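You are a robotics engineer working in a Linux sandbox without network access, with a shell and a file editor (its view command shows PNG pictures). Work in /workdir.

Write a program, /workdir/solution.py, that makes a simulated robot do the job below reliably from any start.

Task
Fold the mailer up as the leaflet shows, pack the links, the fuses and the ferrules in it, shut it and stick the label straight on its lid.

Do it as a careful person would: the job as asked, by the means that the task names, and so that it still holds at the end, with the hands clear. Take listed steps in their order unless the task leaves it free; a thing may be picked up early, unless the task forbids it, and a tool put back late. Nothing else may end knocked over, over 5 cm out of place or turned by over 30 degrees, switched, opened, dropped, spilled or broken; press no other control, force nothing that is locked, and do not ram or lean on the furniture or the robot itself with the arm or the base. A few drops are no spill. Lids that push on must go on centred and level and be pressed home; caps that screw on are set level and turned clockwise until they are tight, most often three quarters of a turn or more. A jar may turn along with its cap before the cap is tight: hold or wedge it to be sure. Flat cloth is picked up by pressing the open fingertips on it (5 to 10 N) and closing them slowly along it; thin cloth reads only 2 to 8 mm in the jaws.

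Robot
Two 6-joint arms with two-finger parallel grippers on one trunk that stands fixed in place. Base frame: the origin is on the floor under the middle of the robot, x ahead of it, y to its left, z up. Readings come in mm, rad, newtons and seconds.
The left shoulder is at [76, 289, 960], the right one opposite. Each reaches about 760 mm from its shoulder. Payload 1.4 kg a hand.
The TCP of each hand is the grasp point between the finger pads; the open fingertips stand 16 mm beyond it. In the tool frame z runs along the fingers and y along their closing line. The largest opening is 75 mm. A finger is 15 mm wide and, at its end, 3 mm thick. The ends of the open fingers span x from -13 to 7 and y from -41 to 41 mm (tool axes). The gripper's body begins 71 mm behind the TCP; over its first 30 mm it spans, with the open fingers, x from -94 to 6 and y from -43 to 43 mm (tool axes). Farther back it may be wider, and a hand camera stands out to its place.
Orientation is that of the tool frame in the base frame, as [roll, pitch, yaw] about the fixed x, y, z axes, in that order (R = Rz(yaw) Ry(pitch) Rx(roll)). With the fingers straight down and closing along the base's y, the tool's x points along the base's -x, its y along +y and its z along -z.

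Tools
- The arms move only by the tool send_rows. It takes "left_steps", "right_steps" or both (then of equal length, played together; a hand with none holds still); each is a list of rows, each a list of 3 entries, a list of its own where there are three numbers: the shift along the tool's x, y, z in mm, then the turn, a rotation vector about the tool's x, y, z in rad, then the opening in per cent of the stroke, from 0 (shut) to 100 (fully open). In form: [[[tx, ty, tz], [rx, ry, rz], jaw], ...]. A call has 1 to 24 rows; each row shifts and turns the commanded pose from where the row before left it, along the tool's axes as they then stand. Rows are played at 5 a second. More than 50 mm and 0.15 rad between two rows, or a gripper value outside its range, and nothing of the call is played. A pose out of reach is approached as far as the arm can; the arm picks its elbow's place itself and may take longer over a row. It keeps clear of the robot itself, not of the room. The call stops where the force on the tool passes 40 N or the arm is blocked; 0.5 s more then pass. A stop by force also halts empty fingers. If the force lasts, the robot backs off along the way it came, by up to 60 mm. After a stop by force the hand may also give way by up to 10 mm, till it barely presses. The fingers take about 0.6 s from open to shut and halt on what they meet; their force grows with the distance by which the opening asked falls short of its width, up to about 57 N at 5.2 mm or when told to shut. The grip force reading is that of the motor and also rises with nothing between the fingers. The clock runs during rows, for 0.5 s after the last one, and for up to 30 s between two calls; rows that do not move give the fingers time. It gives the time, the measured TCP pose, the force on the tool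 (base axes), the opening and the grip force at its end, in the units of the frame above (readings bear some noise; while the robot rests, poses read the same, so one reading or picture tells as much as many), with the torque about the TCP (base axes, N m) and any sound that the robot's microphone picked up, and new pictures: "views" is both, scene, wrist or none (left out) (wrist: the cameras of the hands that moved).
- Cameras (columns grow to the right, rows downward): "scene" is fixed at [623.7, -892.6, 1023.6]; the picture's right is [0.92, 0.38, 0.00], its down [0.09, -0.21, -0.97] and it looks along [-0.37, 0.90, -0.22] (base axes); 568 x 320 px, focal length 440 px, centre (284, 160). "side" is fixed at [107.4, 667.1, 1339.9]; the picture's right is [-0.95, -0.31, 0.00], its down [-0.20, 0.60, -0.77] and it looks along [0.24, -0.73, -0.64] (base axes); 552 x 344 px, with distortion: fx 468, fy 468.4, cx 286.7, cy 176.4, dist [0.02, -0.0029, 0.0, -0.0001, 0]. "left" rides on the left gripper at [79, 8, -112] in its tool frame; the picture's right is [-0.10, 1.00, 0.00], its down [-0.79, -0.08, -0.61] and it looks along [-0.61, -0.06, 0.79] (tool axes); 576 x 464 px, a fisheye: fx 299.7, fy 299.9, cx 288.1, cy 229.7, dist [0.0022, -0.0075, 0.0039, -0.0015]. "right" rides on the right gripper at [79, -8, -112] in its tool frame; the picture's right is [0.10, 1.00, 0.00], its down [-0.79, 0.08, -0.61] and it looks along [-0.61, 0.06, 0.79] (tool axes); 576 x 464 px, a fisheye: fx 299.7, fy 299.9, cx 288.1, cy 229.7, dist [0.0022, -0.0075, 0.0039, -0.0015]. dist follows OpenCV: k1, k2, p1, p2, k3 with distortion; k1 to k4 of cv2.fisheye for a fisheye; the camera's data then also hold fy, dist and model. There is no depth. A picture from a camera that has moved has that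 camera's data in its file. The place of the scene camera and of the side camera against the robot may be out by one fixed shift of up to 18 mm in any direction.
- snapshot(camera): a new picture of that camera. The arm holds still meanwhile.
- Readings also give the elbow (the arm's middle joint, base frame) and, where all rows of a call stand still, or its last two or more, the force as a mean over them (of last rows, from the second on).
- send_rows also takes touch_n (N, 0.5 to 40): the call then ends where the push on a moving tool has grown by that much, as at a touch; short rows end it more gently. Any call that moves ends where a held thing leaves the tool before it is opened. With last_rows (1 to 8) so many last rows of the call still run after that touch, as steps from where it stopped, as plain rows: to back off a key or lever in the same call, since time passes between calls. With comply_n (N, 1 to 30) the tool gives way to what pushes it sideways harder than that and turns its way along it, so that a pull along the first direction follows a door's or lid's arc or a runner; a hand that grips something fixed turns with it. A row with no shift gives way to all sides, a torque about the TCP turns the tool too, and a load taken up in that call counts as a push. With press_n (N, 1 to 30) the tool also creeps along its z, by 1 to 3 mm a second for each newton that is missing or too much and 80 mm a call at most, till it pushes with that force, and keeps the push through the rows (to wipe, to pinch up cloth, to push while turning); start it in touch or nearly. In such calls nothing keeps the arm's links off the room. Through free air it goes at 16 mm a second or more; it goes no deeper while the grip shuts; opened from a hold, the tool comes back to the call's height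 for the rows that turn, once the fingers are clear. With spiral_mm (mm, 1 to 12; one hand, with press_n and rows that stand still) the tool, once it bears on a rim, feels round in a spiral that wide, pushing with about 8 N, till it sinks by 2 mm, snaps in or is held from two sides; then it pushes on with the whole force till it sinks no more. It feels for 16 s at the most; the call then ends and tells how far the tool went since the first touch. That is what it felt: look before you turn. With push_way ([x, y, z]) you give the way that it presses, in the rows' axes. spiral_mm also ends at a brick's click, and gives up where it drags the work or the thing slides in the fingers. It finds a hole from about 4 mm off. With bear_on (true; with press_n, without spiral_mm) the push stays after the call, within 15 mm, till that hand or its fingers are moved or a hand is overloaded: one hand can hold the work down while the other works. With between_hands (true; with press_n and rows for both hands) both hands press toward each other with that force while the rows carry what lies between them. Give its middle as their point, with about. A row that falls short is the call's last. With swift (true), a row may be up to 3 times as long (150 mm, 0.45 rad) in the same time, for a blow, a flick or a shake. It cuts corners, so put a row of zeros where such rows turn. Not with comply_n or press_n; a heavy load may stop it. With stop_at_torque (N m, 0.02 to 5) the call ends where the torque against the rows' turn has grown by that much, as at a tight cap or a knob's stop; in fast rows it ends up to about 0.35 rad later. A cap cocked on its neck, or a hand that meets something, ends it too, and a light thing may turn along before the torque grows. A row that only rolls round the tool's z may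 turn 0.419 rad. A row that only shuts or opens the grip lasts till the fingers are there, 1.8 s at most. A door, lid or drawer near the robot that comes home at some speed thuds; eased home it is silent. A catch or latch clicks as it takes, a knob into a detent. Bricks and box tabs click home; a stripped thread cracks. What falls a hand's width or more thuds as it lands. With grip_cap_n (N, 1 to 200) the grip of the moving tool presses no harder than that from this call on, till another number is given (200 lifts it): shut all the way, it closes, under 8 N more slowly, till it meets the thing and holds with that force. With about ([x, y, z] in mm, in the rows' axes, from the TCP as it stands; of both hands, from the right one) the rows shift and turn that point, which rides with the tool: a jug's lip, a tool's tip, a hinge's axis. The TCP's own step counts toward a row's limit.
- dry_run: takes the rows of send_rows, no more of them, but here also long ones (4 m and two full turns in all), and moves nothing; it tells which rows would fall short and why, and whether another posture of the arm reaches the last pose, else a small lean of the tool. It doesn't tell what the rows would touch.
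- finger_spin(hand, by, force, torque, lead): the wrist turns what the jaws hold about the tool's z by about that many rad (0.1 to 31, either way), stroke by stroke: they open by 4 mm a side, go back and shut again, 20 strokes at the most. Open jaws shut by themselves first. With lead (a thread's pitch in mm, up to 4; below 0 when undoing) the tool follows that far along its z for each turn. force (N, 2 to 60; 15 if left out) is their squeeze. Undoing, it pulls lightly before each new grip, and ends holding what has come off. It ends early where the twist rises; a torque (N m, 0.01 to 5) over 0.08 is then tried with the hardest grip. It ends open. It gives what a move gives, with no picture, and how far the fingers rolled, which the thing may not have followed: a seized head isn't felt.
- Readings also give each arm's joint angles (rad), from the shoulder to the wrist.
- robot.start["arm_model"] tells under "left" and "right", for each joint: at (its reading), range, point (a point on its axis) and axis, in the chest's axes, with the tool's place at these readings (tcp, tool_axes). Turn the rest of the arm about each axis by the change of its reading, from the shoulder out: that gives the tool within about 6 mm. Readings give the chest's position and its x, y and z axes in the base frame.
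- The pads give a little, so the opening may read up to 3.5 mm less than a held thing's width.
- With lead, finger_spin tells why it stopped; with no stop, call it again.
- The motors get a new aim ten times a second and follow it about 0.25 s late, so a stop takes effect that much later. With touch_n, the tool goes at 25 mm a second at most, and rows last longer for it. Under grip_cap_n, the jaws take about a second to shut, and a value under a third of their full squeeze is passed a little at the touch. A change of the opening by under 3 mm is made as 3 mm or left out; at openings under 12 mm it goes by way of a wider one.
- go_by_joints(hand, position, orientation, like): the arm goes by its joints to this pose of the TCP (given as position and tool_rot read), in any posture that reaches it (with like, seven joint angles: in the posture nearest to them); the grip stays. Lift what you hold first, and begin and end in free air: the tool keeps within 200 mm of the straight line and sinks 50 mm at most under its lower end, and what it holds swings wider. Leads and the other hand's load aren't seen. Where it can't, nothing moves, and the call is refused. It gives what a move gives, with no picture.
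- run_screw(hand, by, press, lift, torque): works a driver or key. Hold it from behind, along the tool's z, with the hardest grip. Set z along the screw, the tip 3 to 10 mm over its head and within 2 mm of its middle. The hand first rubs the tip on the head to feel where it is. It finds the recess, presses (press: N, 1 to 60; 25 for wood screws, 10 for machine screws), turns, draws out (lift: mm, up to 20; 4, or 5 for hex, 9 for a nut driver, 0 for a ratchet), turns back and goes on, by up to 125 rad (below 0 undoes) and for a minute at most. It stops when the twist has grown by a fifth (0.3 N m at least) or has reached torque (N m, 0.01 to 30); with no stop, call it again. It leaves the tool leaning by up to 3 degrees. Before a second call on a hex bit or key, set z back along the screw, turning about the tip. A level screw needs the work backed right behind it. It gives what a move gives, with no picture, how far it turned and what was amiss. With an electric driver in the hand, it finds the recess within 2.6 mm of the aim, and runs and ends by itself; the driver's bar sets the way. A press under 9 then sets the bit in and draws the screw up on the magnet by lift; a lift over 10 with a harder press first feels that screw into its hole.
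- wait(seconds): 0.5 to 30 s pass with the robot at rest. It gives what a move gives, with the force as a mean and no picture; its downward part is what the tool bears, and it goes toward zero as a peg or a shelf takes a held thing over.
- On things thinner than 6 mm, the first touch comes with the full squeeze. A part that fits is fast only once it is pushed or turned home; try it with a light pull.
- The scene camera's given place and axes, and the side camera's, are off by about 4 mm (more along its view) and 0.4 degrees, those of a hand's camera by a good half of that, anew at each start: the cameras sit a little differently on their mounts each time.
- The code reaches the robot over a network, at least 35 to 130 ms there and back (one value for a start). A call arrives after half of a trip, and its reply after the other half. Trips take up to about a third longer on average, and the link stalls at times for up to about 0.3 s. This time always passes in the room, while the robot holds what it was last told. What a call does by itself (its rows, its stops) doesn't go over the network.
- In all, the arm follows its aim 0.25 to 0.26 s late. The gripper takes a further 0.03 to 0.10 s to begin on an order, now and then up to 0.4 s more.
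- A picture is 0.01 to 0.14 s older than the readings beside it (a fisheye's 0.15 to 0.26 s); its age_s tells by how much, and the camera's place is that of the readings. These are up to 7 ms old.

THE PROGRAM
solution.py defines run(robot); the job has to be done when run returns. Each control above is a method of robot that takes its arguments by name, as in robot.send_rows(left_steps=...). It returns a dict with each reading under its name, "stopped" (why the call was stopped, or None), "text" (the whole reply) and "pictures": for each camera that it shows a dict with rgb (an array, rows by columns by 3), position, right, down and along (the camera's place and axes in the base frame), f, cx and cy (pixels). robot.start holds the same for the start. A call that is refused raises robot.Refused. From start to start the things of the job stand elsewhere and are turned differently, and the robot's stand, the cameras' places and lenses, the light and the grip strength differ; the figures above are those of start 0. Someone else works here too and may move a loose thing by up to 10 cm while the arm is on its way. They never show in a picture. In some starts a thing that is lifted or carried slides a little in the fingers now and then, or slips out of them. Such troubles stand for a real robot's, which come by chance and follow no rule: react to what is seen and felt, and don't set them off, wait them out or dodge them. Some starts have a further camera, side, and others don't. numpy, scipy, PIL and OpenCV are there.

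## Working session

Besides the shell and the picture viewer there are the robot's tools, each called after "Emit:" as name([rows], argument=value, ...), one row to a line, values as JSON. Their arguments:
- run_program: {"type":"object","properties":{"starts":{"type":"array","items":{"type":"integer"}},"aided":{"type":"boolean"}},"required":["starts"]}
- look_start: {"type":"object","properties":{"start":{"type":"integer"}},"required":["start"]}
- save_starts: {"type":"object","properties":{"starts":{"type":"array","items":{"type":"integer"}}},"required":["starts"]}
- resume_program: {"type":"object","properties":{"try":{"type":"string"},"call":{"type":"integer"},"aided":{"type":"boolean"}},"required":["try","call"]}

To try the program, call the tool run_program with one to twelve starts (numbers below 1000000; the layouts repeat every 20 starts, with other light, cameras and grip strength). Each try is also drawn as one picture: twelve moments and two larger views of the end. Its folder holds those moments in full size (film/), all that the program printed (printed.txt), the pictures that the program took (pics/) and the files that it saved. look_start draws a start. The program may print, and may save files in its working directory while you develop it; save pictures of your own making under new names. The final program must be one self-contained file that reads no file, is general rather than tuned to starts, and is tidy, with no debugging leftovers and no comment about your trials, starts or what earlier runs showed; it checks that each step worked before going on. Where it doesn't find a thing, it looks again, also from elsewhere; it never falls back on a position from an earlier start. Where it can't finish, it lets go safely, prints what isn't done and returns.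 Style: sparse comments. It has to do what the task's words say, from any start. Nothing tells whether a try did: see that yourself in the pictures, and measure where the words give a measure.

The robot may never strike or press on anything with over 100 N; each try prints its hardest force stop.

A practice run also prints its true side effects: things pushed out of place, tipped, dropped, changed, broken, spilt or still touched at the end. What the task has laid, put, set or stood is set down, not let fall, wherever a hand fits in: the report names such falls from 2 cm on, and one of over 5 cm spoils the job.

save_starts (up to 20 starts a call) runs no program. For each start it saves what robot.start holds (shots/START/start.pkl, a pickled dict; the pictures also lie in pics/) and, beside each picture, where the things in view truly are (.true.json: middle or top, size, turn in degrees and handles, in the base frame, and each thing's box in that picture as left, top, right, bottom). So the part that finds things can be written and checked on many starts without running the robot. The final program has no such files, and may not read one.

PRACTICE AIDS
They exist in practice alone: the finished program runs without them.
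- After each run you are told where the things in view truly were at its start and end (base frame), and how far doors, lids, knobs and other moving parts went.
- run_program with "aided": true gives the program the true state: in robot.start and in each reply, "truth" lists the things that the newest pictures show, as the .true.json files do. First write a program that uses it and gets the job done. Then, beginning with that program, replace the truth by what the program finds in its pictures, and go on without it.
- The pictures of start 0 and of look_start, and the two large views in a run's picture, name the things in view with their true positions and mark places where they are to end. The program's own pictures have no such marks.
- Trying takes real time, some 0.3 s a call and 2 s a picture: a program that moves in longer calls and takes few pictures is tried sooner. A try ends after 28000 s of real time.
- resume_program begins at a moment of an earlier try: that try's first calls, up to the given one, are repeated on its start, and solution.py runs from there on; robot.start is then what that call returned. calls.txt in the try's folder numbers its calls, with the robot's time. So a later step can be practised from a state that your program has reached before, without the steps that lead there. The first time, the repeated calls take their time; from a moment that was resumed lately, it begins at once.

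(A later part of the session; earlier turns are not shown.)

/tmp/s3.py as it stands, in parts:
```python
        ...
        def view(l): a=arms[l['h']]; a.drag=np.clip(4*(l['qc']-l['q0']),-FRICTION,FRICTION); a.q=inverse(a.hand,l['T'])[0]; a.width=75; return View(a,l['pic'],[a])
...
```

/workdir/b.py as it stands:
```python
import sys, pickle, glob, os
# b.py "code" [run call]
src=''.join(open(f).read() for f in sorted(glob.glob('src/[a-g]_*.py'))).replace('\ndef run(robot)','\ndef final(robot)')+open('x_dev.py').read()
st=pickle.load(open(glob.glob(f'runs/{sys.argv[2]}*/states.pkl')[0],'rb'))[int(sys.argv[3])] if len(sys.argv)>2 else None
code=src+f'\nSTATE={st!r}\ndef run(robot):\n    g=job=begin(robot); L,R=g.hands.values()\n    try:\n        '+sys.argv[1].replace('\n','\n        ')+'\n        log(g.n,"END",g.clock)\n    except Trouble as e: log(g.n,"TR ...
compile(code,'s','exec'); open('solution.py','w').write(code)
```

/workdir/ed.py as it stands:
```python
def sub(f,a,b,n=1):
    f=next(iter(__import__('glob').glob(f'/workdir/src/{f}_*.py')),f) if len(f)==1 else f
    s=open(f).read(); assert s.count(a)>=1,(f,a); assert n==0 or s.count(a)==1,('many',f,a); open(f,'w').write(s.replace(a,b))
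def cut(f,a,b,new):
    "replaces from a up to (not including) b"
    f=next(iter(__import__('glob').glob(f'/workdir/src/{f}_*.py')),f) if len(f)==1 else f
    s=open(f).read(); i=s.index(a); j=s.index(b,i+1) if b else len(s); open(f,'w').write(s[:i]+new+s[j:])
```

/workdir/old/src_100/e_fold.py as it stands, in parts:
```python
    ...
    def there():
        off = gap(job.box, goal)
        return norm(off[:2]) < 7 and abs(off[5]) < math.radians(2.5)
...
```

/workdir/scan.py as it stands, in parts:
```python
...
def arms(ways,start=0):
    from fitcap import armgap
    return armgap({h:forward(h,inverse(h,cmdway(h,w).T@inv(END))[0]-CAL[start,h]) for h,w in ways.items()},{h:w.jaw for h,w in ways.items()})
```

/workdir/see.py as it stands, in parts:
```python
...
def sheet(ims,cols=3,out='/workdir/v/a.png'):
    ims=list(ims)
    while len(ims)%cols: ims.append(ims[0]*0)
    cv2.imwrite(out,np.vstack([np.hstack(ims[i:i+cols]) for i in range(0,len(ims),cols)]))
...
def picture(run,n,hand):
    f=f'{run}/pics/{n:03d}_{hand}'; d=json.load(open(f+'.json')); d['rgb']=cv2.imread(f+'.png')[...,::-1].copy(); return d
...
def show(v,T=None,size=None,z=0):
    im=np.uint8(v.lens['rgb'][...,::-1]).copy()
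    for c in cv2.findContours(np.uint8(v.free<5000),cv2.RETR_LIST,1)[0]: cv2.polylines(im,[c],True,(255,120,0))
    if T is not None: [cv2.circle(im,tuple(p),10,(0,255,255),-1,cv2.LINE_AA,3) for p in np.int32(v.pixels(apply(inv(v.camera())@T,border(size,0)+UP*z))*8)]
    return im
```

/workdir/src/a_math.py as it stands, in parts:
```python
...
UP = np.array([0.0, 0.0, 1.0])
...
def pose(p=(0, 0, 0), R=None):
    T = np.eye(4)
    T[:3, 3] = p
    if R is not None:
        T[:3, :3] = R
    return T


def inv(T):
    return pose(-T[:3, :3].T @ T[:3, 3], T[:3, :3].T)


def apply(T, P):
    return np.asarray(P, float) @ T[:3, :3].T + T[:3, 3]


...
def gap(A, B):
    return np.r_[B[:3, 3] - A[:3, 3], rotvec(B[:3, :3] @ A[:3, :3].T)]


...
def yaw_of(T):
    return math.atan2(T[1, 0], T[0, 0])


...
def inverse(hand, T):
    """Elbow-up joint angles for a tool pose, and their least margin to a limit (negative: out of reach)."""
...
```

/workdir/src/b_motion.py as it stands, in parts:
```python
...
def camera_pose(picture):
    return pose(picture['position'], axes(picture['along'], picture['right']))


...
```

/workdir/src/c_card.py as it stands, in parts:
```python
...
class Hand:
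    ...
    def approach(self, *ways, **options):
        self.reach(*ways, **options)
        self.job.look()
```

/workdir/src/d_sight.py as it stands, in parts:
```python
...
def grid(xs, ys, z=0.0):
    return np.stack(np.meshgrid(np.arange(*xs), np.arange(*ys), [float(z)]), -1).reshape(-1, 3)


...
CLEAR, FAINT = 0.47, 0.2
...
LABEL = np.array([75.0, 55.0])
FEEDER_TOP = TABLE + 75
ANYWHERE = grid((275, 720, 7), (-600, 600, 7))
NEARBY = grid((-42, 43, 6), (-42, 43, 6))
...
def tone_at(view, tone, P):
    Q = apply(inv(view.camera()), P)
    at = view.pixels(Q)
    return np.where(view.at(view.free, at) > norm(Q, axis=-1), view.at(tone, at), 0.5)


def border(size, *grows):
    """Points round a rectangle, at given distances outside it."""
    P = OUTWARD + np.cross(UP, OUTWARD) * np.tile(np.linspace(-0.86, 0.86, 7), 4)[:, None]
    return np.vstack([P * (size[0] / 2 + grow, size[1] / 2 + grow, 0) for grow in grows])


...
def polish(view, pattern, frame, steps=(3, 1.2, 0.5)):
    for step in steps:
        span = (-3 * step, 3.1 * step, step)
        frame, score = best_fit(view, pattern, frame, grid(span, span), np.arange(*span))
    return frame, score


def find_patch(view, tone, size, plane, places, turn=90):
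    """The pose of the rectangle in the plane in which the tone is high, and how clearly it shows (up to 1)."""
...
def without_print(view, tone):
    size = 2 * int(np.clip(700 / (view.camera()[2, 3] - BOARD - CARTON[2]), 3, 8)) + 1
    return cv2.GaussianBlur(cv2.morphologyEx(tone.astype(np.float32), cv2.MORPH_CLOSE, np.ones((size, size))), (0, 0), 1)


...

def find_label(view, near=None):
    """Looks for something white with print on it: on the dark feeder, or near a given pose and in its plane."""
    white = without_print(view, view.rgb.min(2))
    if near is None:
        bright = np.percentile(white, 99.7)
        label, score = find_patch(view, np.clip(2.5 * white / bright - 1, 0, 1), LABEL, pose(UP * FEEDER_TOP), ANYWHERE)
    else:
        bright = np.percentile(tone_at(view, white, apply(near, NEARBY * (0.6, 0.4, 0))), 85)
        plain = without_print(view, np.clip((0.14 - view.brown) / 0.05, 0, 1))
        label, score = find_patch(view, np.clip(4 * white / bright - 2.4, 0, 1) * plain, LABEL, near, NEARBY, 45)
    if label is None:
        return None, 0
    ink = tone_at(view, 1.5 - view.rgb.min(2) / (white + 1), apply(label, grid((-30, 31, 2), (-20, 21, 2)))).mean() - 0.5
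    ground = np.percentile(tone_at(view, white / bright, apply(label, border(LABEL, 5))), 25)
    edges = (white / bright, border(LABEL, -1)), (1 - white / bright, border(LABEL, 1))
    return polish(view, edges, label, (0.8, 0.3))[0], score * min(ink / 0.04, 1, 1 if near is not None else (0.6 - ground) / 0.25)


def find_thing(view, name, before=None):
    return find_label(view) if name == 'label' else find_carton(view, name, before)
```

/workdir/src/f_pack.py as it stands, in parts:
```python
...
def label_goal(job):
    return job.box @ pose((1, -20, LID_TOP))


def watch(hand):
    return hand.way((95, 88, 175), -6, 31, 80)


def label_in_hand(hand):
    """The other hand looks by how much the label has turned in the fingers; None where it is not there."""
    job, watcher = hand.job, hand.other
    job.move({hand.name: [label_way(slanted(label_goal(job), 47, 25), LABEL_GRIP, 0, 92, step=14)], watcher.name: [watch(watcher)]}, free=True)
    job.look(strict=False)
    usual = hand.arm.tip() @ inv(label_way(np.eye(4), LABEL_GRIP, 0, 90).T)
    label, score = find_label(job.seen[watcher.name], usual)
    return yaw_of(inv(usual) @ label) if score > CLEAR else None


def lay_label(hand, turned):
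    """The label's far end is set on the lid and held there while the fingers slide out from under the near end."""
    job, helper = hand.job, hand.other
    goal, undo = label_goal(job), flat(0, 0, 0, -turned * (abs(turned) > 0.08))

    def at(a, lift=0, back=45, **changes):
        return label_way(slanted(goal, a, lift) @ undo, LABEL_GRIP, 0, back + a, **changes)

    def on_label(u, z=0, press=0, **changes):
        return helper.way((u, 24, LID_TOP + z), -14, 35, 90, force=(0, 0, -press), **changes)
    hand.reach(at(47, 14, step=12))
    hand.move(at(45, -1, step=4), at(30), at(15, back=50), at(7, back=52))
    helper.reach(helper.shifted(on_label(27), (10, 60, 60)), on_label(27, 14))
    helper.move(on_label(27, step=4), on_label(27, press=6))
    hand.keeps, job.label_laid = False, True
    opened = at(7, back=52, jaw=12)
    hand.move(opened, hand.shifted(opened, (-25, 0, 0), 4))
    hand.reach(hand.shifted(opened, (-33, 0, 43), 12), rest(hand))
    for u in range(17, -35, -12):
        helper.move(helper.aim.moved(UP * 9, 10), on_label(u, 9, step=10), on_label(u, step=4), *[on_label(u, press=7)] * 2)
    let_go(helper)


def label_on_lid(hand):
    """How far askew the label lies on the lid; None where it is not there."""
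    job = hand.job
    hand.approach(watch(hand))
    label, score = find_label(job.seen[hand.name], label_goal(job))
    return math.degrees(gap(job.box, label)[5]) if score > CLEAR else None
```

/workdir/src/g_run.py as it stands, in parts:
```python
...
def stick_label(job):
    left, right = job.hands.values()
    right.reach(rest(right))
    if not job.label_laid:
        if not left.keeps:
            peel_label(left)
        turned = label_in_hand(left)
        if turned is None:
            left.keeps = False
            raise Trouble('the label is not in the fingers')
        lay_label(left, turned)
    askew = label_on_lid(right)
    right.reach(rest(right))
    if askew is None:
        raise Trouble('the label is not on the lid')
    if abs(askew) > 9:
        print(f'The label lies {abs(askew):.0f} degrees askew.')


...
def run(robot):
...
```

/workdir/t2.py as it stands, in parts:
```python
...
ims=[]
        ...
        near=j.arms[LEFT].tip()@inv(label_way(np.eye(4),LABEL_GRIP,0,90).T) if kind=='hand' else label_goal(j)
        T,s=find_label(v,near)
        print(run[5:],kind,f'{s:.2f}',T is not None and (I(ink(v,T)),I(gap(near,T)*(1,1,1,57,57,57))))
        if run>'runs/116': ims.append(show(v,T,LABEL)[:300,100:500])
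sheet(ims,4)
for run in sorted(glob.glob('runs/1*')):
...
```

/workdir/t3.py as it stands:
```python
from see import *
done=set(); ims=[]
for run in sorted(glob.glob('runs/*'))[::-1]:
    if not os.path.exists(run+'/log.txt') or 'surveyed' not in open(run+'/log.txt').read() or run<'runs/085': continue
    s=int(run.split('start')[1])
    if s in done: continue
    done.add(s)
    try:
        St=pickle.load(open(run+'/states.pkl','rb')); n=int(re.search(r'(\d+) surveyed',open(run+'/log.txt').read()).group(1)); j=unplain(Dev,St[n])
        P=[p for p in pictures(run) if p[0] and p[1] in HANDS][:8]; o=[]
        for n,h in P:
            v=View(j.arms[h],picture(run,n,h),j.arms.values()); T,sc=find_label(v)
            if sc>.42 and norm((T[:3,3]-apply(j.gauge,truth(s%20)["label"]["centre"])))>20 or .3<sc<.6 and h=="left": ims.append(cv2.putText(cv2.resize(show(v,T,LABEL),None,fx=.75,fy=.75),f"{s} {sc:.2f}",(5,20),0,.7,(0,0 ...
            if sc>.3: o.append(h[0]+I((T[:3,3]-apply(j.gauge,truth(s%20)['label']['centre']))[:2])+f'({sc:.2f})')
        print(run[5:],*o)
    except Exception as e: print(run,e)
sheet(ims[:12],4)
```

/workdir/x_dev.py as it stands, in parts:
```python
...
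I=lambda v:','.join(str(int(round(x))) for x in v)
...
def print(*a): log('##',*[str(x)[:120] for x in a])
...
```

View /workdir/v/a.png

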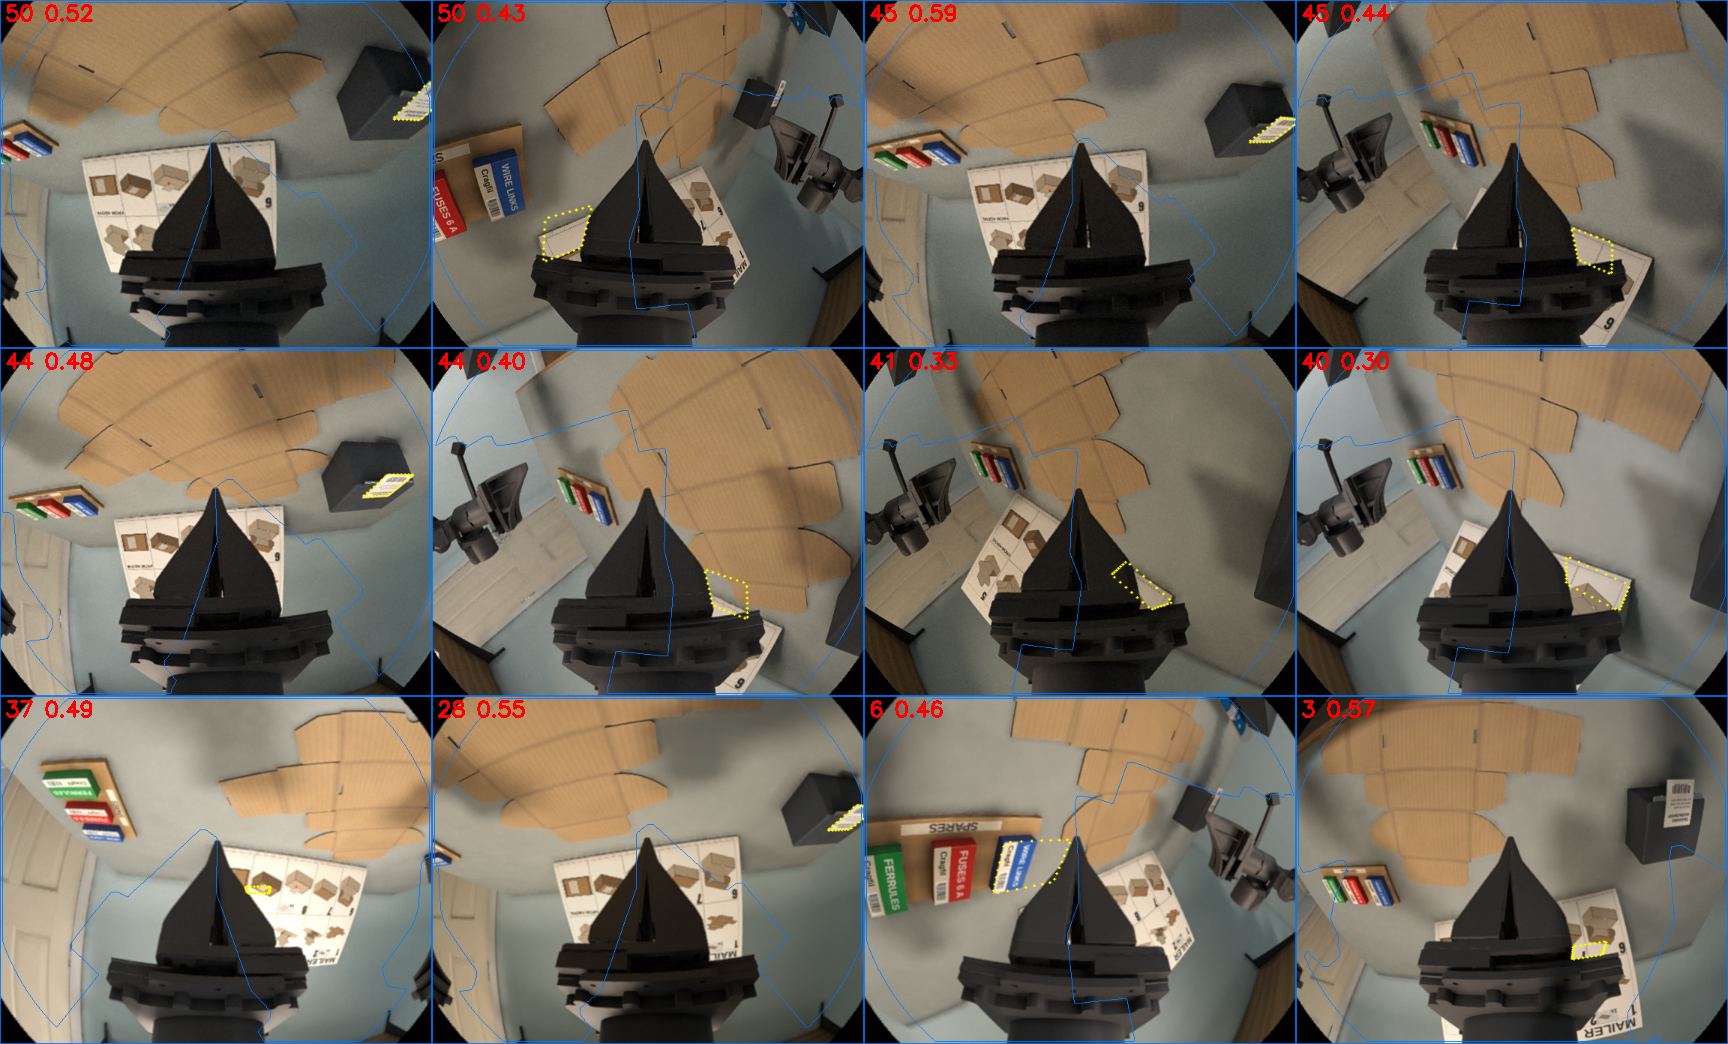

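```bash
cd /workdir; python3 - <<'E'
from ed import *
cut('d','def find_label','def find_thing','''def fit_label(view, white, tone, *where):
    """The label's pose, how clearly it and its print show, and how dark its surroundings are beside it."""
    label, score = find_patch(view, tone, LABEL, *where)
    if label is None:
        return None, 0, 0
    face = apply(label, grid((-30, 31, 2), (-20, 21, 2)))
    ink = tone_at(view, 1.5 - view.rgb.min(2) / (white + 1), face).mean() - 0.5
    light = white / (np.median(tone_at(view, white, face)) + 1)
    label = polish(view, ((light, border(LABEL, -1)), (1 - light, border(LABEL, 1))), label, (0.8, 0.3))[0]
    return label, score * np.clip(ink / 0.04, 0, 1), 1 - np.percentile(tone_at(view, light, apply(label, border(LABEL, 5))), 30)


def find_label(view):
    """Looks for it on the dark feeder, in full light and in shade."""
    white = without_print(view, view.rgb.min(2))
    fits = [fit_label(view, white, np.clip(2.5 * white / bright - 1, 0, 1), pose(UP * FEEDER_TOP), ANYWHERE[ANYWHERE[:, 0] < 620])
            for bright in np.percentile(white, 99.7) * np.array([1, 0.72, 0.5])]
    return max(((label, score * min(dark / 0.55, 1)) for label, score, dark in fits), key=lambda fit: fit[1])


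def label_near(view, near):
    """How far the label is turned from a pose in whose plane it should lie; None where it is not there."""
    white = without_print(view, view.rgb.min(2))
    bright = np.percentile(tone_at(view, white, apply(near, NEARBY * (0.6, 0.4, 0))), 85)
    plain = without_print(view, np.clip((0.14 - view.brown) / 0.05, 0, 1))
    label, score, _ = fit_label(view, white, np.clip(4 * white / bright - 2.4, 0, 1) * plain, near, NEARBY, 45)
    return yaw_of(inv(near) @ label) if score > CLEAR else None


''')
cut('f','    label, score = find_label(job.seen[watcher','\n\ndef lay_label','''    return label_near(job.seen[watcher.name], usual)
''')
cut('f','def label_on_lid',None,'''def label_on_lid(hand):
    hand.approach(watch(hand))
    return label_near(hand.job.seen[hand.name], label_goal(hand.job))
''')
sub('g','''    if abs(askew) > 9:
        print(f'The label lies {abs(askew):.0f} degrees askew.')''','''    if abs(askew) > 0.16:
        print(f'The label lies {math.degrees(abs(askew)):.0f} degrees askew.')''')
sub('t3.py','''        for n,h in P:
''','''        for k,(n,h) in enumerate(P):
            for m,hh in P[k//2*2:k//2*2+2]: a=j.arms[hh]; a.q=inverse(hh,camera_pose(picture(run,m,hh))@inv(a.mount))[0]
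''')
sub('t2.py','''        T,s=find_label(v,near)
        print(run[5:],kind,f'{s:.2f}',T is not None and (I(ink(v,T)),I(gap(near,T)*(1,1,1,57,57,57))))
        if run>'runs/116': ims.append(show(v,T,LABEL)[:300,100:500])
sheet(ims,4)''','''        a=label_near(v,near); print(run[5:],kind,a is not None and round(a*57.3),end='; ')''')
E
time ./r t3.py; ./r t2.py
```

```text
116_start50 l-2,4(0.85) r86,-595(0.35) l0,1(0.52) r7,12(0.36)
116_start47 l-3,3(0.90) r5,3(0.50) l-8,0(0.76) r10,15(0.32)
116_start45 l0,-2(0.78) r62,-634(0.36) l5,0(0.62) r-141,-314(0.30)
116_start44 l-1,3(0.82) l2,7(0.48)
116_start41 l2,-1(0.98) r10,-5(0.51) l-2,-8(0.81)
116_start40 l0,1(0.87) r8,-1(0.51) l-2,-5(0.79)
113_start37 l0,2(0.78)
113_start29 l0,2(0.91) r8,1(0.54) l-4,0(0.80) l-2,3(0.88)
113_start22 l1,2(0.91) r9,-1(0.36) l-2,-2(0.84) r5,2(0.33)
112_start28 l-4,1(0.80) l-6,-7(0.55) r-147,-338(0.39)
runs/111_start24 'NoneType' object is not subscriptable
runs/110_start69 'NoneType' object is not subscriptable
runs/110_start42 'NoneType' object is not subscriptable
runs/110_start21 'NoneType' object is not subscriptable
106_start6 l-4,1(0.80) r-76,-583(0.32) r70,-580(0.31)
106_start3 l1,1(0.77) r92,-654(0.36) l-37,-462(0.31)
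102_start17 l0,4(0.83) r-29,-816(0.32)
102_start10 l-3,3(0.86) r81,-594(0.35) l2,0(0.53)
101_start7 l-5,0(0.90) r15,12(0.40) l-9,-1(0.77)
101_start19 l3,-1(0.85) l7,0(0.51)
101_start0 l0,2(0.90) r19,12(0.46) l-1,-4(0.80)
108_start6 hand False; 108_start6 lid 8; 113_start22 hand -3; 113_start22 lid 3; 113_start29 hand -3; 113_start29 lid 1; 113_start37 hand 3; 113_start37 lid 1; 115_start22 hand 1; 115_start22 lid 4; 116_start40 hand -1; 116_start40 lid 2; 116_start41 hand 0; 116_start41 lid 3; 116_start44 hand False; 116_start44 lid False; 116_start45 hand -4; 116_start45 lid 1; 116_start47 hand -1; 116_start47 lid 1; 116_start50 hand -1; 116_start50 lid 3; 108_start6 1,5,0 0.92 1,4,-1 0.84
109_start6 1,5,0 0.91 0,5,-2 0.82
110_start21 0,2,1 0.93 0,2,1 0.80
110_start42 -2,-1,0 0.88 -2,-3,-2 0.81
110_start69 0,2,1 0.85 -2,3,0 0.79
111_start24 -10,2,1 0.87 -12,0,0 0.86
113_start22 -1,2,-1 0.92 -4,1,0 0.82 -3,1,0 0.93 -4,0,0 0.86
113_start29 1,0,1 0.92 -2,2,0 0.88
113_start37 0,2,0 0.88 -1,2,-1 0.83
115_start22 -4,2,0 0.91 -5,1,-1 0.80 -3,2,-1 0.85 -4,1,0 0.82
116_start40 0,8,2 0.89 -4,9,2 0.81
116_start41 6,3,1 0.92 3,3,1 0.83
116_start44 -6,-4,-1 0.85 -8,-4,-1 0.86
116_start45 -12,8,1 0.90 -16,7,2 0.83
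116_start47 -7,3,1 0.93 -9,4,1 0.87
116_start50 -5,1,0 0.77 -3,1,0 0.74
117_start44 -6,-4,-1 0.86 -9,-3,-1 0.87
118_start44 -7,-4,0 0.86 -10,-3,-1 0.88
real	2m47.444s
user	2m27.120s
sys	0m6.512s
```

```bash
cd /workdir; python3 - <<'E'
from ed import *
sub('g','''    if askew is None:
        raise''','''    if askew is None:
        job.label_laid = False
        raise''')
E
cp -r src old/src_118; python3 b.py "g.fix=0; whole(g)"
```

```text
(no output)
```

Emit:
run_program(starts=[63,66,68,71,72,73,74,75,76,78,79,64], aided=true)

```text
start 63: the program ran to its end; ended at 794 s after 433 calls; force stops 0; side effects: none; picture: runs/119_start63/film.png
truly, at the start (base frame, mm): mailer middle [246.0, 37.0, 721.0], turned -104.0 degrees; links middle [511.0, -176.0, 737.0], turned -8.0 degrees; mailer inside top [250.0, 36.0, 723.0], turned -104.0 degrees; fuses middle [501.0, -253.0, 737.0], turned -8.0 degrees; ferrules middle [490.0, -331.0, 737.0], turned -8.0 degrees; label middle [377.0, 401.0, 795.0], turned -88.0 degrees; mailer left back ear middle [354.0, 115.0, 721.0], turned to 0.0 degrees (shut 90.0, open 0.0); mailer left outer wall middle [275.0, 152.0, 721.0], turned to -0.0 degrees (shut 90.0, open 0.0); mailer back wall middle [330.0, 15.0, 721.0], turned to -0.0 degrees (shut 90.0, open 0.0); mailer left wall top middle [285.0, 190.0, 721.0], turned to -0.0 degrees (shut 90.0, open 0.0); mailer left lid wing middle [436.0, 89.0, 721.0], turned to 0.0 degrees (shut 90.0, open 0.0); mailer left inner wall middle [294.0, 226.0, 721.0], turned to -0.0 degrees (shut 90.0, open 0.0); mailer lid middle [413.0, -6.0, 721.0], turned to -0.0 degrees (shut 90.0, open 0.0); mailer left front ear middle [188.0, 157.0, 721.0],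 turned to -0.0 degrees (shut 90.0, open 0.0); mailer front wall middle [162.0, 58.0, 721.0], turned to 0.0 degrees (shut 90.0, open 0.0); mailer right back ear middle [303.0, -84.0, 721.0], turned to 0.0 degrees (shut 90.0, open 0.0)
truly, at the end (base frame, mm): mailer middle [394.0, -12.0, 721.0], turned -90.0 degrees; links middle [399.0, -12.0, 731.0], turned 1.0 degrees; mailer inside top [398.0, -12.0, 723.0], turned -90.0 degrees; fuses middle [405.0, -9.0, 747.0], turned 1.0 degrees; ferrules middle [400.0, -12.0, 763.0], turned 0.0 degrees; label middle [394.0, -33.0, 792.0], turned -90.0 degrees; mailer right wall top middle [395.0, -92.0, 792.0], turned to 93.6 degrees (shut 90.0, open 0.0); mailer left wall top middle [394.0, 69.0, 792.0], turned to 94.5 degrees (shut 90.0, open 0.0); mailer right outer wall middle [395.0, -95.0, 757.0], turned to 89.6 degrees (shut 90.0, open 0.0); mailer left outer wall middle [394.0, 72.0, 757.0], turned to 89.6 degrees (shut 90.0, open 0.0); mailer right front ear middle [366.0, -92.0, 756.0], turned to 89.5 degrees (shut 90.0, open 0.0); mailer left front ear middle [365.0, 68.0, 756.0], turned to 89.5 degrees (shut 90.0, open 0.0); mailer right lid wing middle [397.0, -82.0, 764.0], turned to 92.8 degrees (shut 90.0, open 0.0); mailer left lid wing middle [396.0, 59.0, 764.0], turned to 92.5 degrees (shut 90.0, open 0.0); mailer right inner wall middle [395.0, -88.0, 757.0], turned to 85.8 degrees (shut 90.0, open 0.0); mailer left inner wall middle [394.0, 65.0, 757.0], turned to 84.9 degrees (shut 90.0, open 0.0)
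truly, parts that move: mailer left back ear turns from 90 (shut) to 0 (open) degrees: 0 at the start, -41.2 to 163.1 on the way, 89.5 at the end; mailer left outer wall turns from 90 (shut) to 0 (open) degrees: -0 at the start, -0 to 90.4 on the way, 89.6 at the end; mailer back wall turns from 90 (shut) to 0 (open) degrees: -0 at the start, -1.1 to 151.8 on the way, 91.1 at the end; mailer left wall top turns from 90 (shut) to 0 (open) degrees: -0 at the start, -0.6 to 94.7 on the way, 94.5 at the end; mailer left lid wing turns from 90 (shut) to 0 (open) degrees: 0 at the start, 0 to 156 on the way, 92.5 at the end; mailer left inner wall turns from 90 (shut) to 0 (open) degrees: -0 at the start, -0 to 125.2 on the way, 84.9 at the end; mailer lid turns from 90 (shut) to 0 (open) degrees: -0 at the start, -7 to 91.5 on the way, 91.5 at the end; mailer left front ear turns from 90 (shut) to 0 (open) degrees: -0 at the start, -35.4 to 171.2 on the way, 89.5 at the end

start 66: the program ran to its end; ended at 887 s after 466 calls; force stops 0; side effects: mb fuses broken; picture: runs/119_start66/film.png
truly, at the start (base frame, mm): mailer middle [301.0, 89.0, 721.0], turned -88.0 degrees; links middle [503.0, -129.0, 737.0], turned -11.0 degrees; mailer inside top [305.0, 89.0, 723.0], turned -88.0 degrees; fuses middle [489.0, -206.0, 737.0], turned -11.0 degrees; ferrules middle [475.0, -282.0, 737.0], turned -11.0 degrees; label middle [403.0, 416.0, 795.0], turned -91.0 degrees; mailer back wall middle [388.0, 92.0, 721.0], turned to -0.0 degrees (shut 90.0, open 0.0); mailer left back ear middle [383.0, 194.0, 721.0], turned to 0.0 degrees (shut 90.0, open 0.0); mailer left outer wall middle [297.0, 208.0, 721.0], turned to -0.0 degrees (shut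 90.0, open 0.0); mailer lid middle [473.0, 94.0, 721.0], turned to -0.0 degrees (shut 90.0, open 0.0); mailer left lid wing middle [469.0, 192.0, 721.0], turned to 0.0 degrees (shut 90.0, open 0.0); mailer left wall top middle [296.0, 247.0, 721.0], turned to -0.0 degrees (shut 90.0, open 0.0); mailer right back ear middle [389.0, -11.0, 721.0], turned to 0.0 degrees (shut 90.0, open 0.0); mailer front wall middle [214.0, 87.0, 721.0], turned to 0.0 degrees (shut 90.0, open 0.0); mailer left front ear middle [212.0, 189.0, 721.0], turned to -0.0 degrees (shut 90.0, open 0.0); mailer left inner wall middle [295.0, 285.0, 721.0], turned to -0.0 degrees (shut 90.0, open 0.0)
truly, at the end (base frame, mm): mailer middle [374.0, -11.0, 721.0], turned -90.0 degrees; links middle [377.0, -10.0, 731.0], turned 1.0 degrees; mailer inside top [378.0, -11.0, 723.0], turned -90.0 degrees; fuses middle [380.0, -10.0, 747.0], turned 1.0 degrees; ferrules middle [378.0, -9.0, 763.0], turned 2.0 degrees; label middle [376.0, -32.0, 792.0], turned -90.0 degrees; mailer left wall top middle [374.0, 69.0, 792.0], turned to 91.2 degrees (shut 90.0, open 0.0); mailer right wall top middle [374.0, -92.0, 792.0], turned to 94.2 degrees (shut 90.0, open 0.0); mailer left outer wall middle [374.0, 72.0, 757.0], turned to 89.6 degrees (shut 90.0, open 0.0); mailer left front ear middle [345.0, 69.0, 756.0], turned to 89.5 degrees (shut 90.0, open 0.0); mailer right outer wall middle [374.0, -95.0, 757.0], turned to 89.6 degrees (shut 90.0, open 0.0); mailer left lid wing middle [376.0, 61.0, 764.0], turned to 89.9 degrees (shut 90.0, open 0.0); mailer left inner wall middle [374.0, 65.0, 758.0], turned to 88.2 degrees (shut 90.0, open 0.0); mailer right front ear middle [345.0, -92.0, 756.0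], turned to 89.5 degrees (shut 90.0, open 0.0); mailer right lid wing middle [376.0, -84.0, 764.0], turned to 89.2 degrees (shut 90.0, open 0.0); mailer right inner wall middle [374.0, -88.0, 757.0], turned to 85.2 degrees (shut 90.0, open 0.0)
truly, parts that move: mailer back wall turns from 90 (shut) to 0 (open) degrees: -0 at the start, -3.3 to 154 on the way, 91.1 at the end; mailer left back ear turns from 90 (shut) to 0 (open) degrees: 0 at the start, -48.9 to 168.7 on the way, 89.5 at the end; mailer left outer wall turns from 90 (shut) to 0 (open) degrees: -0 at the start, -0 to 90.4 on the way, 89.6 at the end; mailer lid turns from 90 (shut) to 0 (open) degrees: -0 at the start, -11 to 91.5 on the way, 91.5 at the end; mailer left lid wing turns from 90 (shut) to 0 (open) degrees: 0 at the start, 0 to 151.7 on the way, 89.9 at the end; mailer left wall top turns from 90 (shut) to 0 (open) degrees: -0 at the start, -0.8 to 91.5 on the way, 91.2 at the end; mailer right back ear turns from 90 (shut) to 0 (open) degrees: 0 at the start, -48.8 to 162.2 on the way, 89.5 at the end; mailer front wall turns from 90 (shut) to 0 (open) degrees: 0 at the start, 0 to 153.8 on the way, 89.3 at the end

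start 68: the program ran to its end; ended at 788 s after 415 calls; force stops 0; side effects: none; picture: runs/119_start68/film.png
truly, at the start (base frame, mm): mailer middle [301.0, 21.0, 721.0], turned -89.0 degrees; links middle [514.0, -378.0, 737.0], turned -96.0 degrees; mailer inside top [305.0, 21.0, 723.0], turned -89.0 degrees; fuses middle [436.0, -370.0, 737.0], turned -96.0 degrees; ferrules middle [358.0, -362.0, 737.0], turned -96.0 degrees; label middle [445.0, 427.0, 795.0], turned -92.0 degrees; spares board middle [437.0, -362.0, 724.0], turned 174.0 degrees; mailer front wall middle [214.0, 19.0, 721.0], turned to -0.0 degrees (shut 90.0, open 0.0); mailer left front ear middle [214.0, 122.0, 721.0], turned to -0.0 degrees (shut 90.0, open 0.0); mailer left outer wall middle [299.0, 140.0, 721.0], turned to -0.0 degrees (shut 90.0, open 0.0); mailer back wall middle [388.0, 22.0, 721.0], turned to -0.0 degrees (shut 90.0, open 0.0); mailer right front ear middle [217.0, -83.0, 721.0], turned to -0.0 degrees (shut 90.0, open 0.0); mailer right outer wall middle [303.0, -98.0, 721.0], turned to -0.0 degrees (shut 90.0, open 0.0); mailer left back ear middle [385.0, 125.0, 721.0], turned to 0.0 degrees (shut 90.0, open 0.0); mailer right inner wall middle [304.0, -175.0, 721.0], turned to -0.0 degrees (shut 90.0, open 0.0); mailer left wall top middle [298.0, 179.0, 721.0], turned to -0.0 degrees (shut 90.0, open 0.0)
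truly, at the end (base frame, mm): mailer middle [370.0, -22.0, 721.0], turned -91.0 degrees; links middle [381.0, -24.0, 731.0], turned 179.0 degrees; mailer inside top [374.0, -22.0, 723.0], turned -91.0 degrees; ferrules middle [378.0, -23.0, 763.0], turned 179.0 degrees; label middle [373.0, -41.0, 792.0], turned -90.0 degrees; mailer right wall top middle [369.0, -102.0, 792.0], turned to 94.3 degrees (shut 90.0, open 0.0); mailer left wall top middle [372.0, 58.0, 792.0], turned to 94.5 degrees (shut 90.0, open 0.0); mailer right outer wall middle [369.0, -106.0, 757.0], turned to 89.6 degrees (shut 90.0, open 0.0); mailer left outer wall middle [372.0, 61.0, 757.0], turned to 89.6 degrees (shut 90.0, open 0.0); mailer left front ear middle [343.0, 59.0, 756.0], turned to 89.5 degrees (shut 90.0, open 0.0); mailer right front ear middle [340.0, -101.0, 756.0], turned to 89.5 degrees (shut 90.0, open 0.0); mailer left lid wing middle [374.0, 50.0, 764.0], turned to 90.6 degrees (shut 90.0, open 0.0); mailer right lid wing middle [371.0, -93.0, 764.0], turned to 92.5 degrees (shut 90.0, open 0.0); mailer right inner wall middle [369.0, -98.0, 757.0], turned to 85.1 degrees (shut 90.0, open 0.0); mailer left inner wall middle [372.0, 54.0, 757.0], turned to 84.9 degrees (shut 90.0, open 0.0); mailer right back ear middle [397.0, -103.0, 755.0], turned to 89.5 degrees (shut 90.0, open 0.0)
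truly, parts that move: mailer front wall turns from 90 (shut) to 0 (open) degrees: -0 at the start, -0 to 150.9 on the way, 89.3 at the end; mailer left front ear turns from 90 (shut) to 0 (open) degrees: -0 at the start, -36.3 to 168.8 on the way, 89.5 at the end; mailer left outer wall turns from 90 (shut) to 0 (open) degrees: -0 at the start, -0 to 90.4 on the way, 89.6 at the end; mailer back wall turns from 90 (shut) to 0 (open) degrees: -0 at the start, -1.3 to 154.2 on the way, 91.1 at the end; mailer right front ear turns from 90 (shut) to 0 (open) degrees: -0 at the start, -36.3 to 172 on the way, 89.5 at the end; mailer right outer wall turns from 90 (shut) to 0 (open) degrees: -0 at the start, -1.9 to 90.4 on the way, 89.6 at the end; mailer left back ear turns from 90 (shut) to 0 (open) degrees: 0 at the start, -49.6 to 161.1 on the way, 89.5 at the end; mailer right inner wall turns from 90 (shut) to 0 (open) degrees: -0 at the start, -0 to 123.6 on the way, 85.1 at the end

start 71: the program ran to its end; ended at 526 s after 279 calls; force stops 0; side effects: mb box front is still touched; picture: runs/119_start71/film.png
truly, at the start (base frame, mm): mailer middle [290.0, -90.0, 721.0], turned -73.0 degrees; links middle [505.0, -209.0, 737.0], turned -1.0 degrees; mailer inside top [294.0, -89.0, 723.0], turned -73.0 degrees; fuses middle [503.0, -286.0, 737.0], turned -1.0 degrees; ferrules middle [501.0, -364.0, 737.0], turned -1.0 degrees; label middle [378.0, 376.0, 795.0], turned -90.0 degrees; mailer left wall top middle [245.0, 61.0, 721.0], turned to -0.0 degrees (shut 90.0, open 0.0); mailer left outer wall middle [256.0, 24.0, 721.0], turned to -0.0 degrees (shut 90.0, open 0.0); mailer left inner wall middle [234.0, 97.0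, 721.0], turned to -0.0 degrees (shut 90.0, open 0.0); mailer left back ear middle [343.0, 33.0, 721.0], turned to 0.0 degrees (shut 90.0, open 0.0); mailer left front ear middle [179.0, -17.0, 721.0], turned to -0.0 degrees (shut 90.0, open 0.0); mailer right wall top middle [336.0, -242.0, 721.0], turned to -0.0 degrees (shut 90.0, open 0.0); mailer right outer wall middle [324.0, -204.0, 721.0], turned to -0.0 degrees (shut 90.0, open 0.0); mailer right inner wall middle [347.0, -278.0, 721.0], turned to -0.0 degrees (shut 90.0, open 0.0); mailer right back ear middle [402.0, -164.0, 721.0], turned to 0.0 degrees (shut 90.0, open 0.0); mailer left lid wing middle [426.0, 53.0, 721.0], turned to 0.0 degrees (shut 90.0, open 0.0)
truly, at the end (base frame, mm): mailer middle [389.0, -4.0, 722.0], turned -91.0 degrees; links middle [505.0, -209.0, 737.0], turned -1.0 degrees; mailer inside top [393.0, -4.0, 723.0], turned -91.0 degrees; fuses middle [503.0, -286.0, 737.0], turned -1.0 degrees; ferrules middle [501.0, -364.0, 737.0], turned -1.0 degrees; label middle [378.0, 376.0, 795.0], turned -90.0 degrees; mailer front wall middle [338.0, -3.0, 757.0], turned to 90.7 degrees (shut 90.0, open 0.0); mailer left front ear middle [335.0, 99.0, 756.0], turned to -14.6 degrees (shut 90.0, open 0.0); mailer right wall top middle [385.0, -132.0, 780.0], turned to 41.4 degrees (shut 90.0, open 0.0); mailer right inner wall middle [386.0, -98.0, 793.0], turned to 71.1 degrees (shut 90.0, open 0.0); mailer left outer wall middle [392.0, 115.0, 722.0], turned to 0.0 degrees (shut 90.0, open 0.0); mailer back wall middle [443.0, -6.0, 757.0], turned to 85.5 degrees (shut 90.0, open 0.0); mailer right outer wall middle [386.0, -110.0, 749.0], turned to 51.2 degrees (shut 90.0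, open 0.0); mailer right lid wing middle [449.0, -104.0, 841.0], turned to -4.2 degrees (shut 90.0, open 0.0); mailer right front ear middle [358.0, -84.0, 755.0], turned to 89.3 degrees (shut 90.0, open 0.0); mailer left back ear middle [451.0, 96.0, 755.0], turned to -13.3 degrees (shut 90.0, open 0.0)
truly, parts that move: mailer left wall top turns from 90 (shut) to 0 (open) degrees: -0 at the start, -0.1 to 1.2 on the way, -0 at the end; mailer left outer wall turns from 90 (shut) to 0 (open) degrees: -0 at the start, -0 to 0.5 on the way, 0 at the end; mailer left inner wall turns from 90 (shut) to 0 (open) degrees: -0 at the start, -0 to 1.2 on the way, 0 at the end; mailer left back ear turns from 90 (shut) to 0 (open) degrees: 0 at the start, -43.4 to 53.2 on the way, -13.3 at the end; mailer left front ear turns from 90 (shut) to 0 (open) degrees: -0 at the start, -32.7 to -0 on the way, -14.6 at the end; mailer right wall top turns from 90 (shut) to 0 (open) degrees: -0 at the start, -0.7 to 73.2 on the way, 41.4 at the end; mailer right outer wall turns from 90 (shut) to 0 (open) degrees: -0 at the start, -2.4 to 90.4 on the way, 51.2 at the end; mailer right inner wall turns from 90 (shut) to 0 (open) degrees: -0 at the start, -0 to 124.8 on the way, 71.1 at the end

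start 72: the program ran to its end; ended at 512 s after 270 calls; force stops 0; side effects: mb box front is still touched; picture: runs/119_start72/film.png
truly, at the start (base frame, mm): mailer middle [424.0, 65.0, 721.0], turned -107.0 degrees; links middle [577.0, -173.0, 737.0], turned -4.0 degrees; mailer inside top [428.0, 64.0, 723.0], turned -107.0 degrees; fuses middle [572.0, -251.0, 737.0], turned -4.0 degrees; ferrules middle [567.0, -329.0, 737.0], turned -4.0 degrees; label middle [494.0, 417.0, 795.0], turned -90.0 degrees; mailer right inner wall middle [368.0, -122.0, 721.0], turned to -0.0 degrees (shut 90.0, open 0.0); mailer right wall top middle [379.0, -86.0, 721.0], turned to -0.0 degrees (shut 90.0, open 0.0); mailer right outer wall middle [390.0, -49.0, 721.0], turned to -0.0 degrees (shut 90.0, open 0.0); mailer right back ear middle [477.0, -57.0, 721.0], turned to 0.0 degrees (shut 90.0, open 0.0); mailer right front ear middle [313.0, -9.0, 721.0], turned to -0.0 degrees (shut 90.0, open 0.0); mailer front wall middle [341.0, 90.0, 721.0], turned to 0.0 degrees (shut 90.0, open 0.0); mailer left front ear middle [371.0, 188.0, 721.0], turned to -0.0 degrees (shut 90.0, open 0.0); mailer right lid wing middle [561.0, -78.0, 721.0], turned to 0.0 degrees (shut 90.0, open 0.0); spares board middle [564.0, -250.0, 724.0], turned -94.0 degrees; mailer left outer wall middle [458.0, 179.0, 721.0], turned to -0.0 degrees (shut 90.0, open 0.0)
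truly, at the end (base frame, mm): mailer middle [395.0, 4.0, 722.0], turned -90.0 degrees; links middle [577.0, -173.0, 737.0], turned -4.0 degrees; mailer inside top [399.0, 4.0, 723.0], turned -90.0 degrees; fuses middle [572.0, -251.0, 737.0], turned -4.0 degrees; ferrules middle [567.0, -329.0, 737.0], turned -4.0 degrees; label middle [494.0, 417.0, 795.0], turned -90.0 degrees; mailer front wall middle [344.0, 4.0, 757.0], turned to 90.6 degrees (shut 90.0, open 0.0); mailer left front ear middle [337.0, 105.0, 756.0], turned to -17.9 degrees (shut 90.0, open 0.0); mailer right wall top middle [396.0, -124.0, 780.0], turned to 40.9 degrees (shut 90.0, open 0.0); mailer right inner wall middle [396.0, -91.0, 793.0], turned to 71.5 degrees (shut 90.0, open 0.0); mailer left outer wall middle [395.0, 123.0, 722.0], turned to 0.0 degrees (shut 90.0, open 0.0); mailer back wall middle [450.0, 4.0, 757.0], turned to 85.4 degrees (shut 90.0, open 0.0); mailer right outer wall middle [396.0, -102.0, 749.0], turned to 51.1 degrees (shut 90.0, open 0.0); mailer right lid wing middle [453.0, -94.0, 842.0], turned to 6.6 degrees (shut 90.0, open 0.0); mailer right front ear middle [367.0, -76.0, 755.0], turned to 89.3 degrees (shut 90.0, open 0.0); mailer left back ear middle [458.0, 105.0, 755.0], turned to -22.3 degrees (shut 90.0, open 0.0)
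truly, parts that move: mailer right inner wall turns from 90 (shut) to 0 (open) degrees: -0 at the start, -0 to 125.8 on the way, 71.5 at the end; mailer right wall top turns from 90 (shut) to 0 (open) degrees: -0 at the start, -1.1 to 74.1 on the way, 40.9 at the end; mailer right outer wall turns from 90 (shut) to 0 (open) degrees: -0 at the start, -1.6 to 90.4 on the way, 51.1 at the end; mailer right back ear turns from 90 (shut) to 0 (open) degrees: 0 at the start, -49.2 to 164.2 on the way, 89.3 at the end; mailer right front ear turns from 90 (shut) to 0 (open) degrees: -0 at the start, -39.8 to 167.4 on the way, 89.3 at the end; mailer front wall turns from 90 (shut) to 0 (open) degrees: 0 at the start, 0 to 151.9 on the way, 90.6 at the end; mailer left front ear turns from 90 (shut) to 0 (open) degrees: -0 at the start, -39.8 to -0 on the way, -17.9 at the end; mailer right lid wing turns from 90 (shut) to 0 (open) degrees: 0 at the start, -2.2 to 6.7 on the way, 6.6 at the end

start 73: the program ran to its end; ended at 873 s after 485 calls; force stops 0; side effects: none; picture: runs/119_start73/film.png
truly, at the start (base frame, mm): mailer middle [317.0, -21.0, 721.0], turned -69.0 degrees; links middle [535.0, -149.0, 737.0], turned -1.0 degrees; mailer inside top [321.0, -20.0, 723.0], turned -69.0 degrees; fuses middle [533.0, -227.0, 737.0], turned -1.0 degrees; ferrules middle [532.0, -305.0, 737.0], turned -1.0 degrees; label middle [434.0, 360.0, 795.0], turned -89.0 degrees; mailer left outer wall middle [273.0, 89.0, 721.0], turned to -0.0 degrees (shut 90.0, open 0.0); mailer left wall top middle [259.0, 125.0, 721.0], turned to -0.0 degrees (shut 90.0, open 0.0); mailer left front ear middle [200.0, 43.0, 721.0], turned to -0.0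 degrees (shut 90.0, open 0.0); mailer left inner wall middle [245.0, 161.0, 721.0], turned to -0.0 degrees (shut 90.0, open 0.0); mailer left back ear middle [359.0, 105.0, 721.0], turned to 0.0 degrees (shut 90.0, open 0.0); mailer front wall middle [236.0, -53.0, 721.0], turned to 0.0 degrees (shut 90.0, open 0.0); mailer back wall middle [398.0, 11.0, 721.0], turned to -0.0 degrees (shut 90.0, open 0.0); mailer left lid wing middle [441.0, 133.0, 721.0], turned to 0.0 degrees (shut 90.0, open 0.0); mailer lid middle [478.0, 42.0, 721.0], turned to -0.0 degrees (shut 90.0, open 0.0); mailer right front ear middle [275.0, -148.0, 721.0], turned to -0.0 degrees (shut 90.0, open 0.0)
truly, at the end (base frame, mm): mailer middle [391.0, -4.0, 721.0], turned -90.0 degrees; links middle [398.0, -5.0, 731.0], turned 2.0 degrees; mailer inside top [395.0, -4.0, 723.0], turned -90.0 degrees; fuses middle [399.0, -4.0, 747.0], turned 1.0 degrees; ferrules middle [394.0, -3.0, 763.0], turned 2.0 degrees; label middle [496.0, 359.0, 795.0], turned -128.0 degrees; label feeder middle [479.0, 362.0, 757.0], turned -89.0 degrees; mailer right wall top middle [392.0, -84.0, 793.0], turned to 84.9 degrees (shut 90.0, open 0.0); mailer right outer wall middle [392.0, -87.0, 757.0], turned to 89.6 degrees (shut 90.0, open 0.0); mailer right front ear middle [363.0, -84.0, 756.0], turned to 89.5 degrees (shut 90.0, open 0.0); mailer right inner wall middle [392.0, -80.0, 758.0], turned to 94.5 degrees (shut 90.0, open 0.0); mailer right lid wing middle [394.0, -74.0, 764.0], turned to 94.0 degrees (shut 90.0, open 0.0); mailer right back ear middle [420.0, -83.0, 755.0], turned to 89.5 degrees (shut 90.0, open 0.0); mailer lid middle [391.0, -4.0, 790.0], turned to 91.5 degrees (shut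 90.0, open 0.0); spares board middle [525.0, -227.0, 724.0], turned -91.0 degrees; mailer front wall middle [339.0, -4.0, 757.0], turned to 89.3 degrees (shut 90.0, open 0.0)
truly, parts that move: mailer left outer wall turns from 90 (shut) to 0 (open) degrees: -0 at the start, -0 to 90.5 on the way, 89.6 at the end; mailer left wall top turns from 90 (shut) to 0 (open) degrees: -0 at the start, -0.7 to 94.4 on the way, 94.2 at the end; mailer left front ear turns from 90 (shut) to 0 (open) degrees: -0 at the start, -49.1 to 166.2 on the way, 89.5 at the end; mailer left inner wall turns from 90 (shut) to 0 (open) degrees: -0 at the start, -0 to 125.1 on the way, 85.2 at the end; mailer left back ear turns from 90 (shut) to 0 (open) degrees: 0 at the start, -53.8 to 164.9 on the way, 89.5 at the end; mailer front wall turns from 90 (shut) to 0 (open) degrees: 0 at the start, 0 to 154.5 on the way, 89.3 at the end; mailer back wall turns from 90 (shut) to 0 (open) degrees: -0 at the start, -1.2 to 155.5 on the way, 91.1 at the end; mailer left lid wing turns from 90 (shut) to 0 (open) degrees: 0 at the start, -0.1 to 149.9 on the way, 89.2 at the end

start 74: the program ran to its end; ended at 827 s after 424 calls; force stops 0; side effects: none; picture: runs/119_start74/film.png
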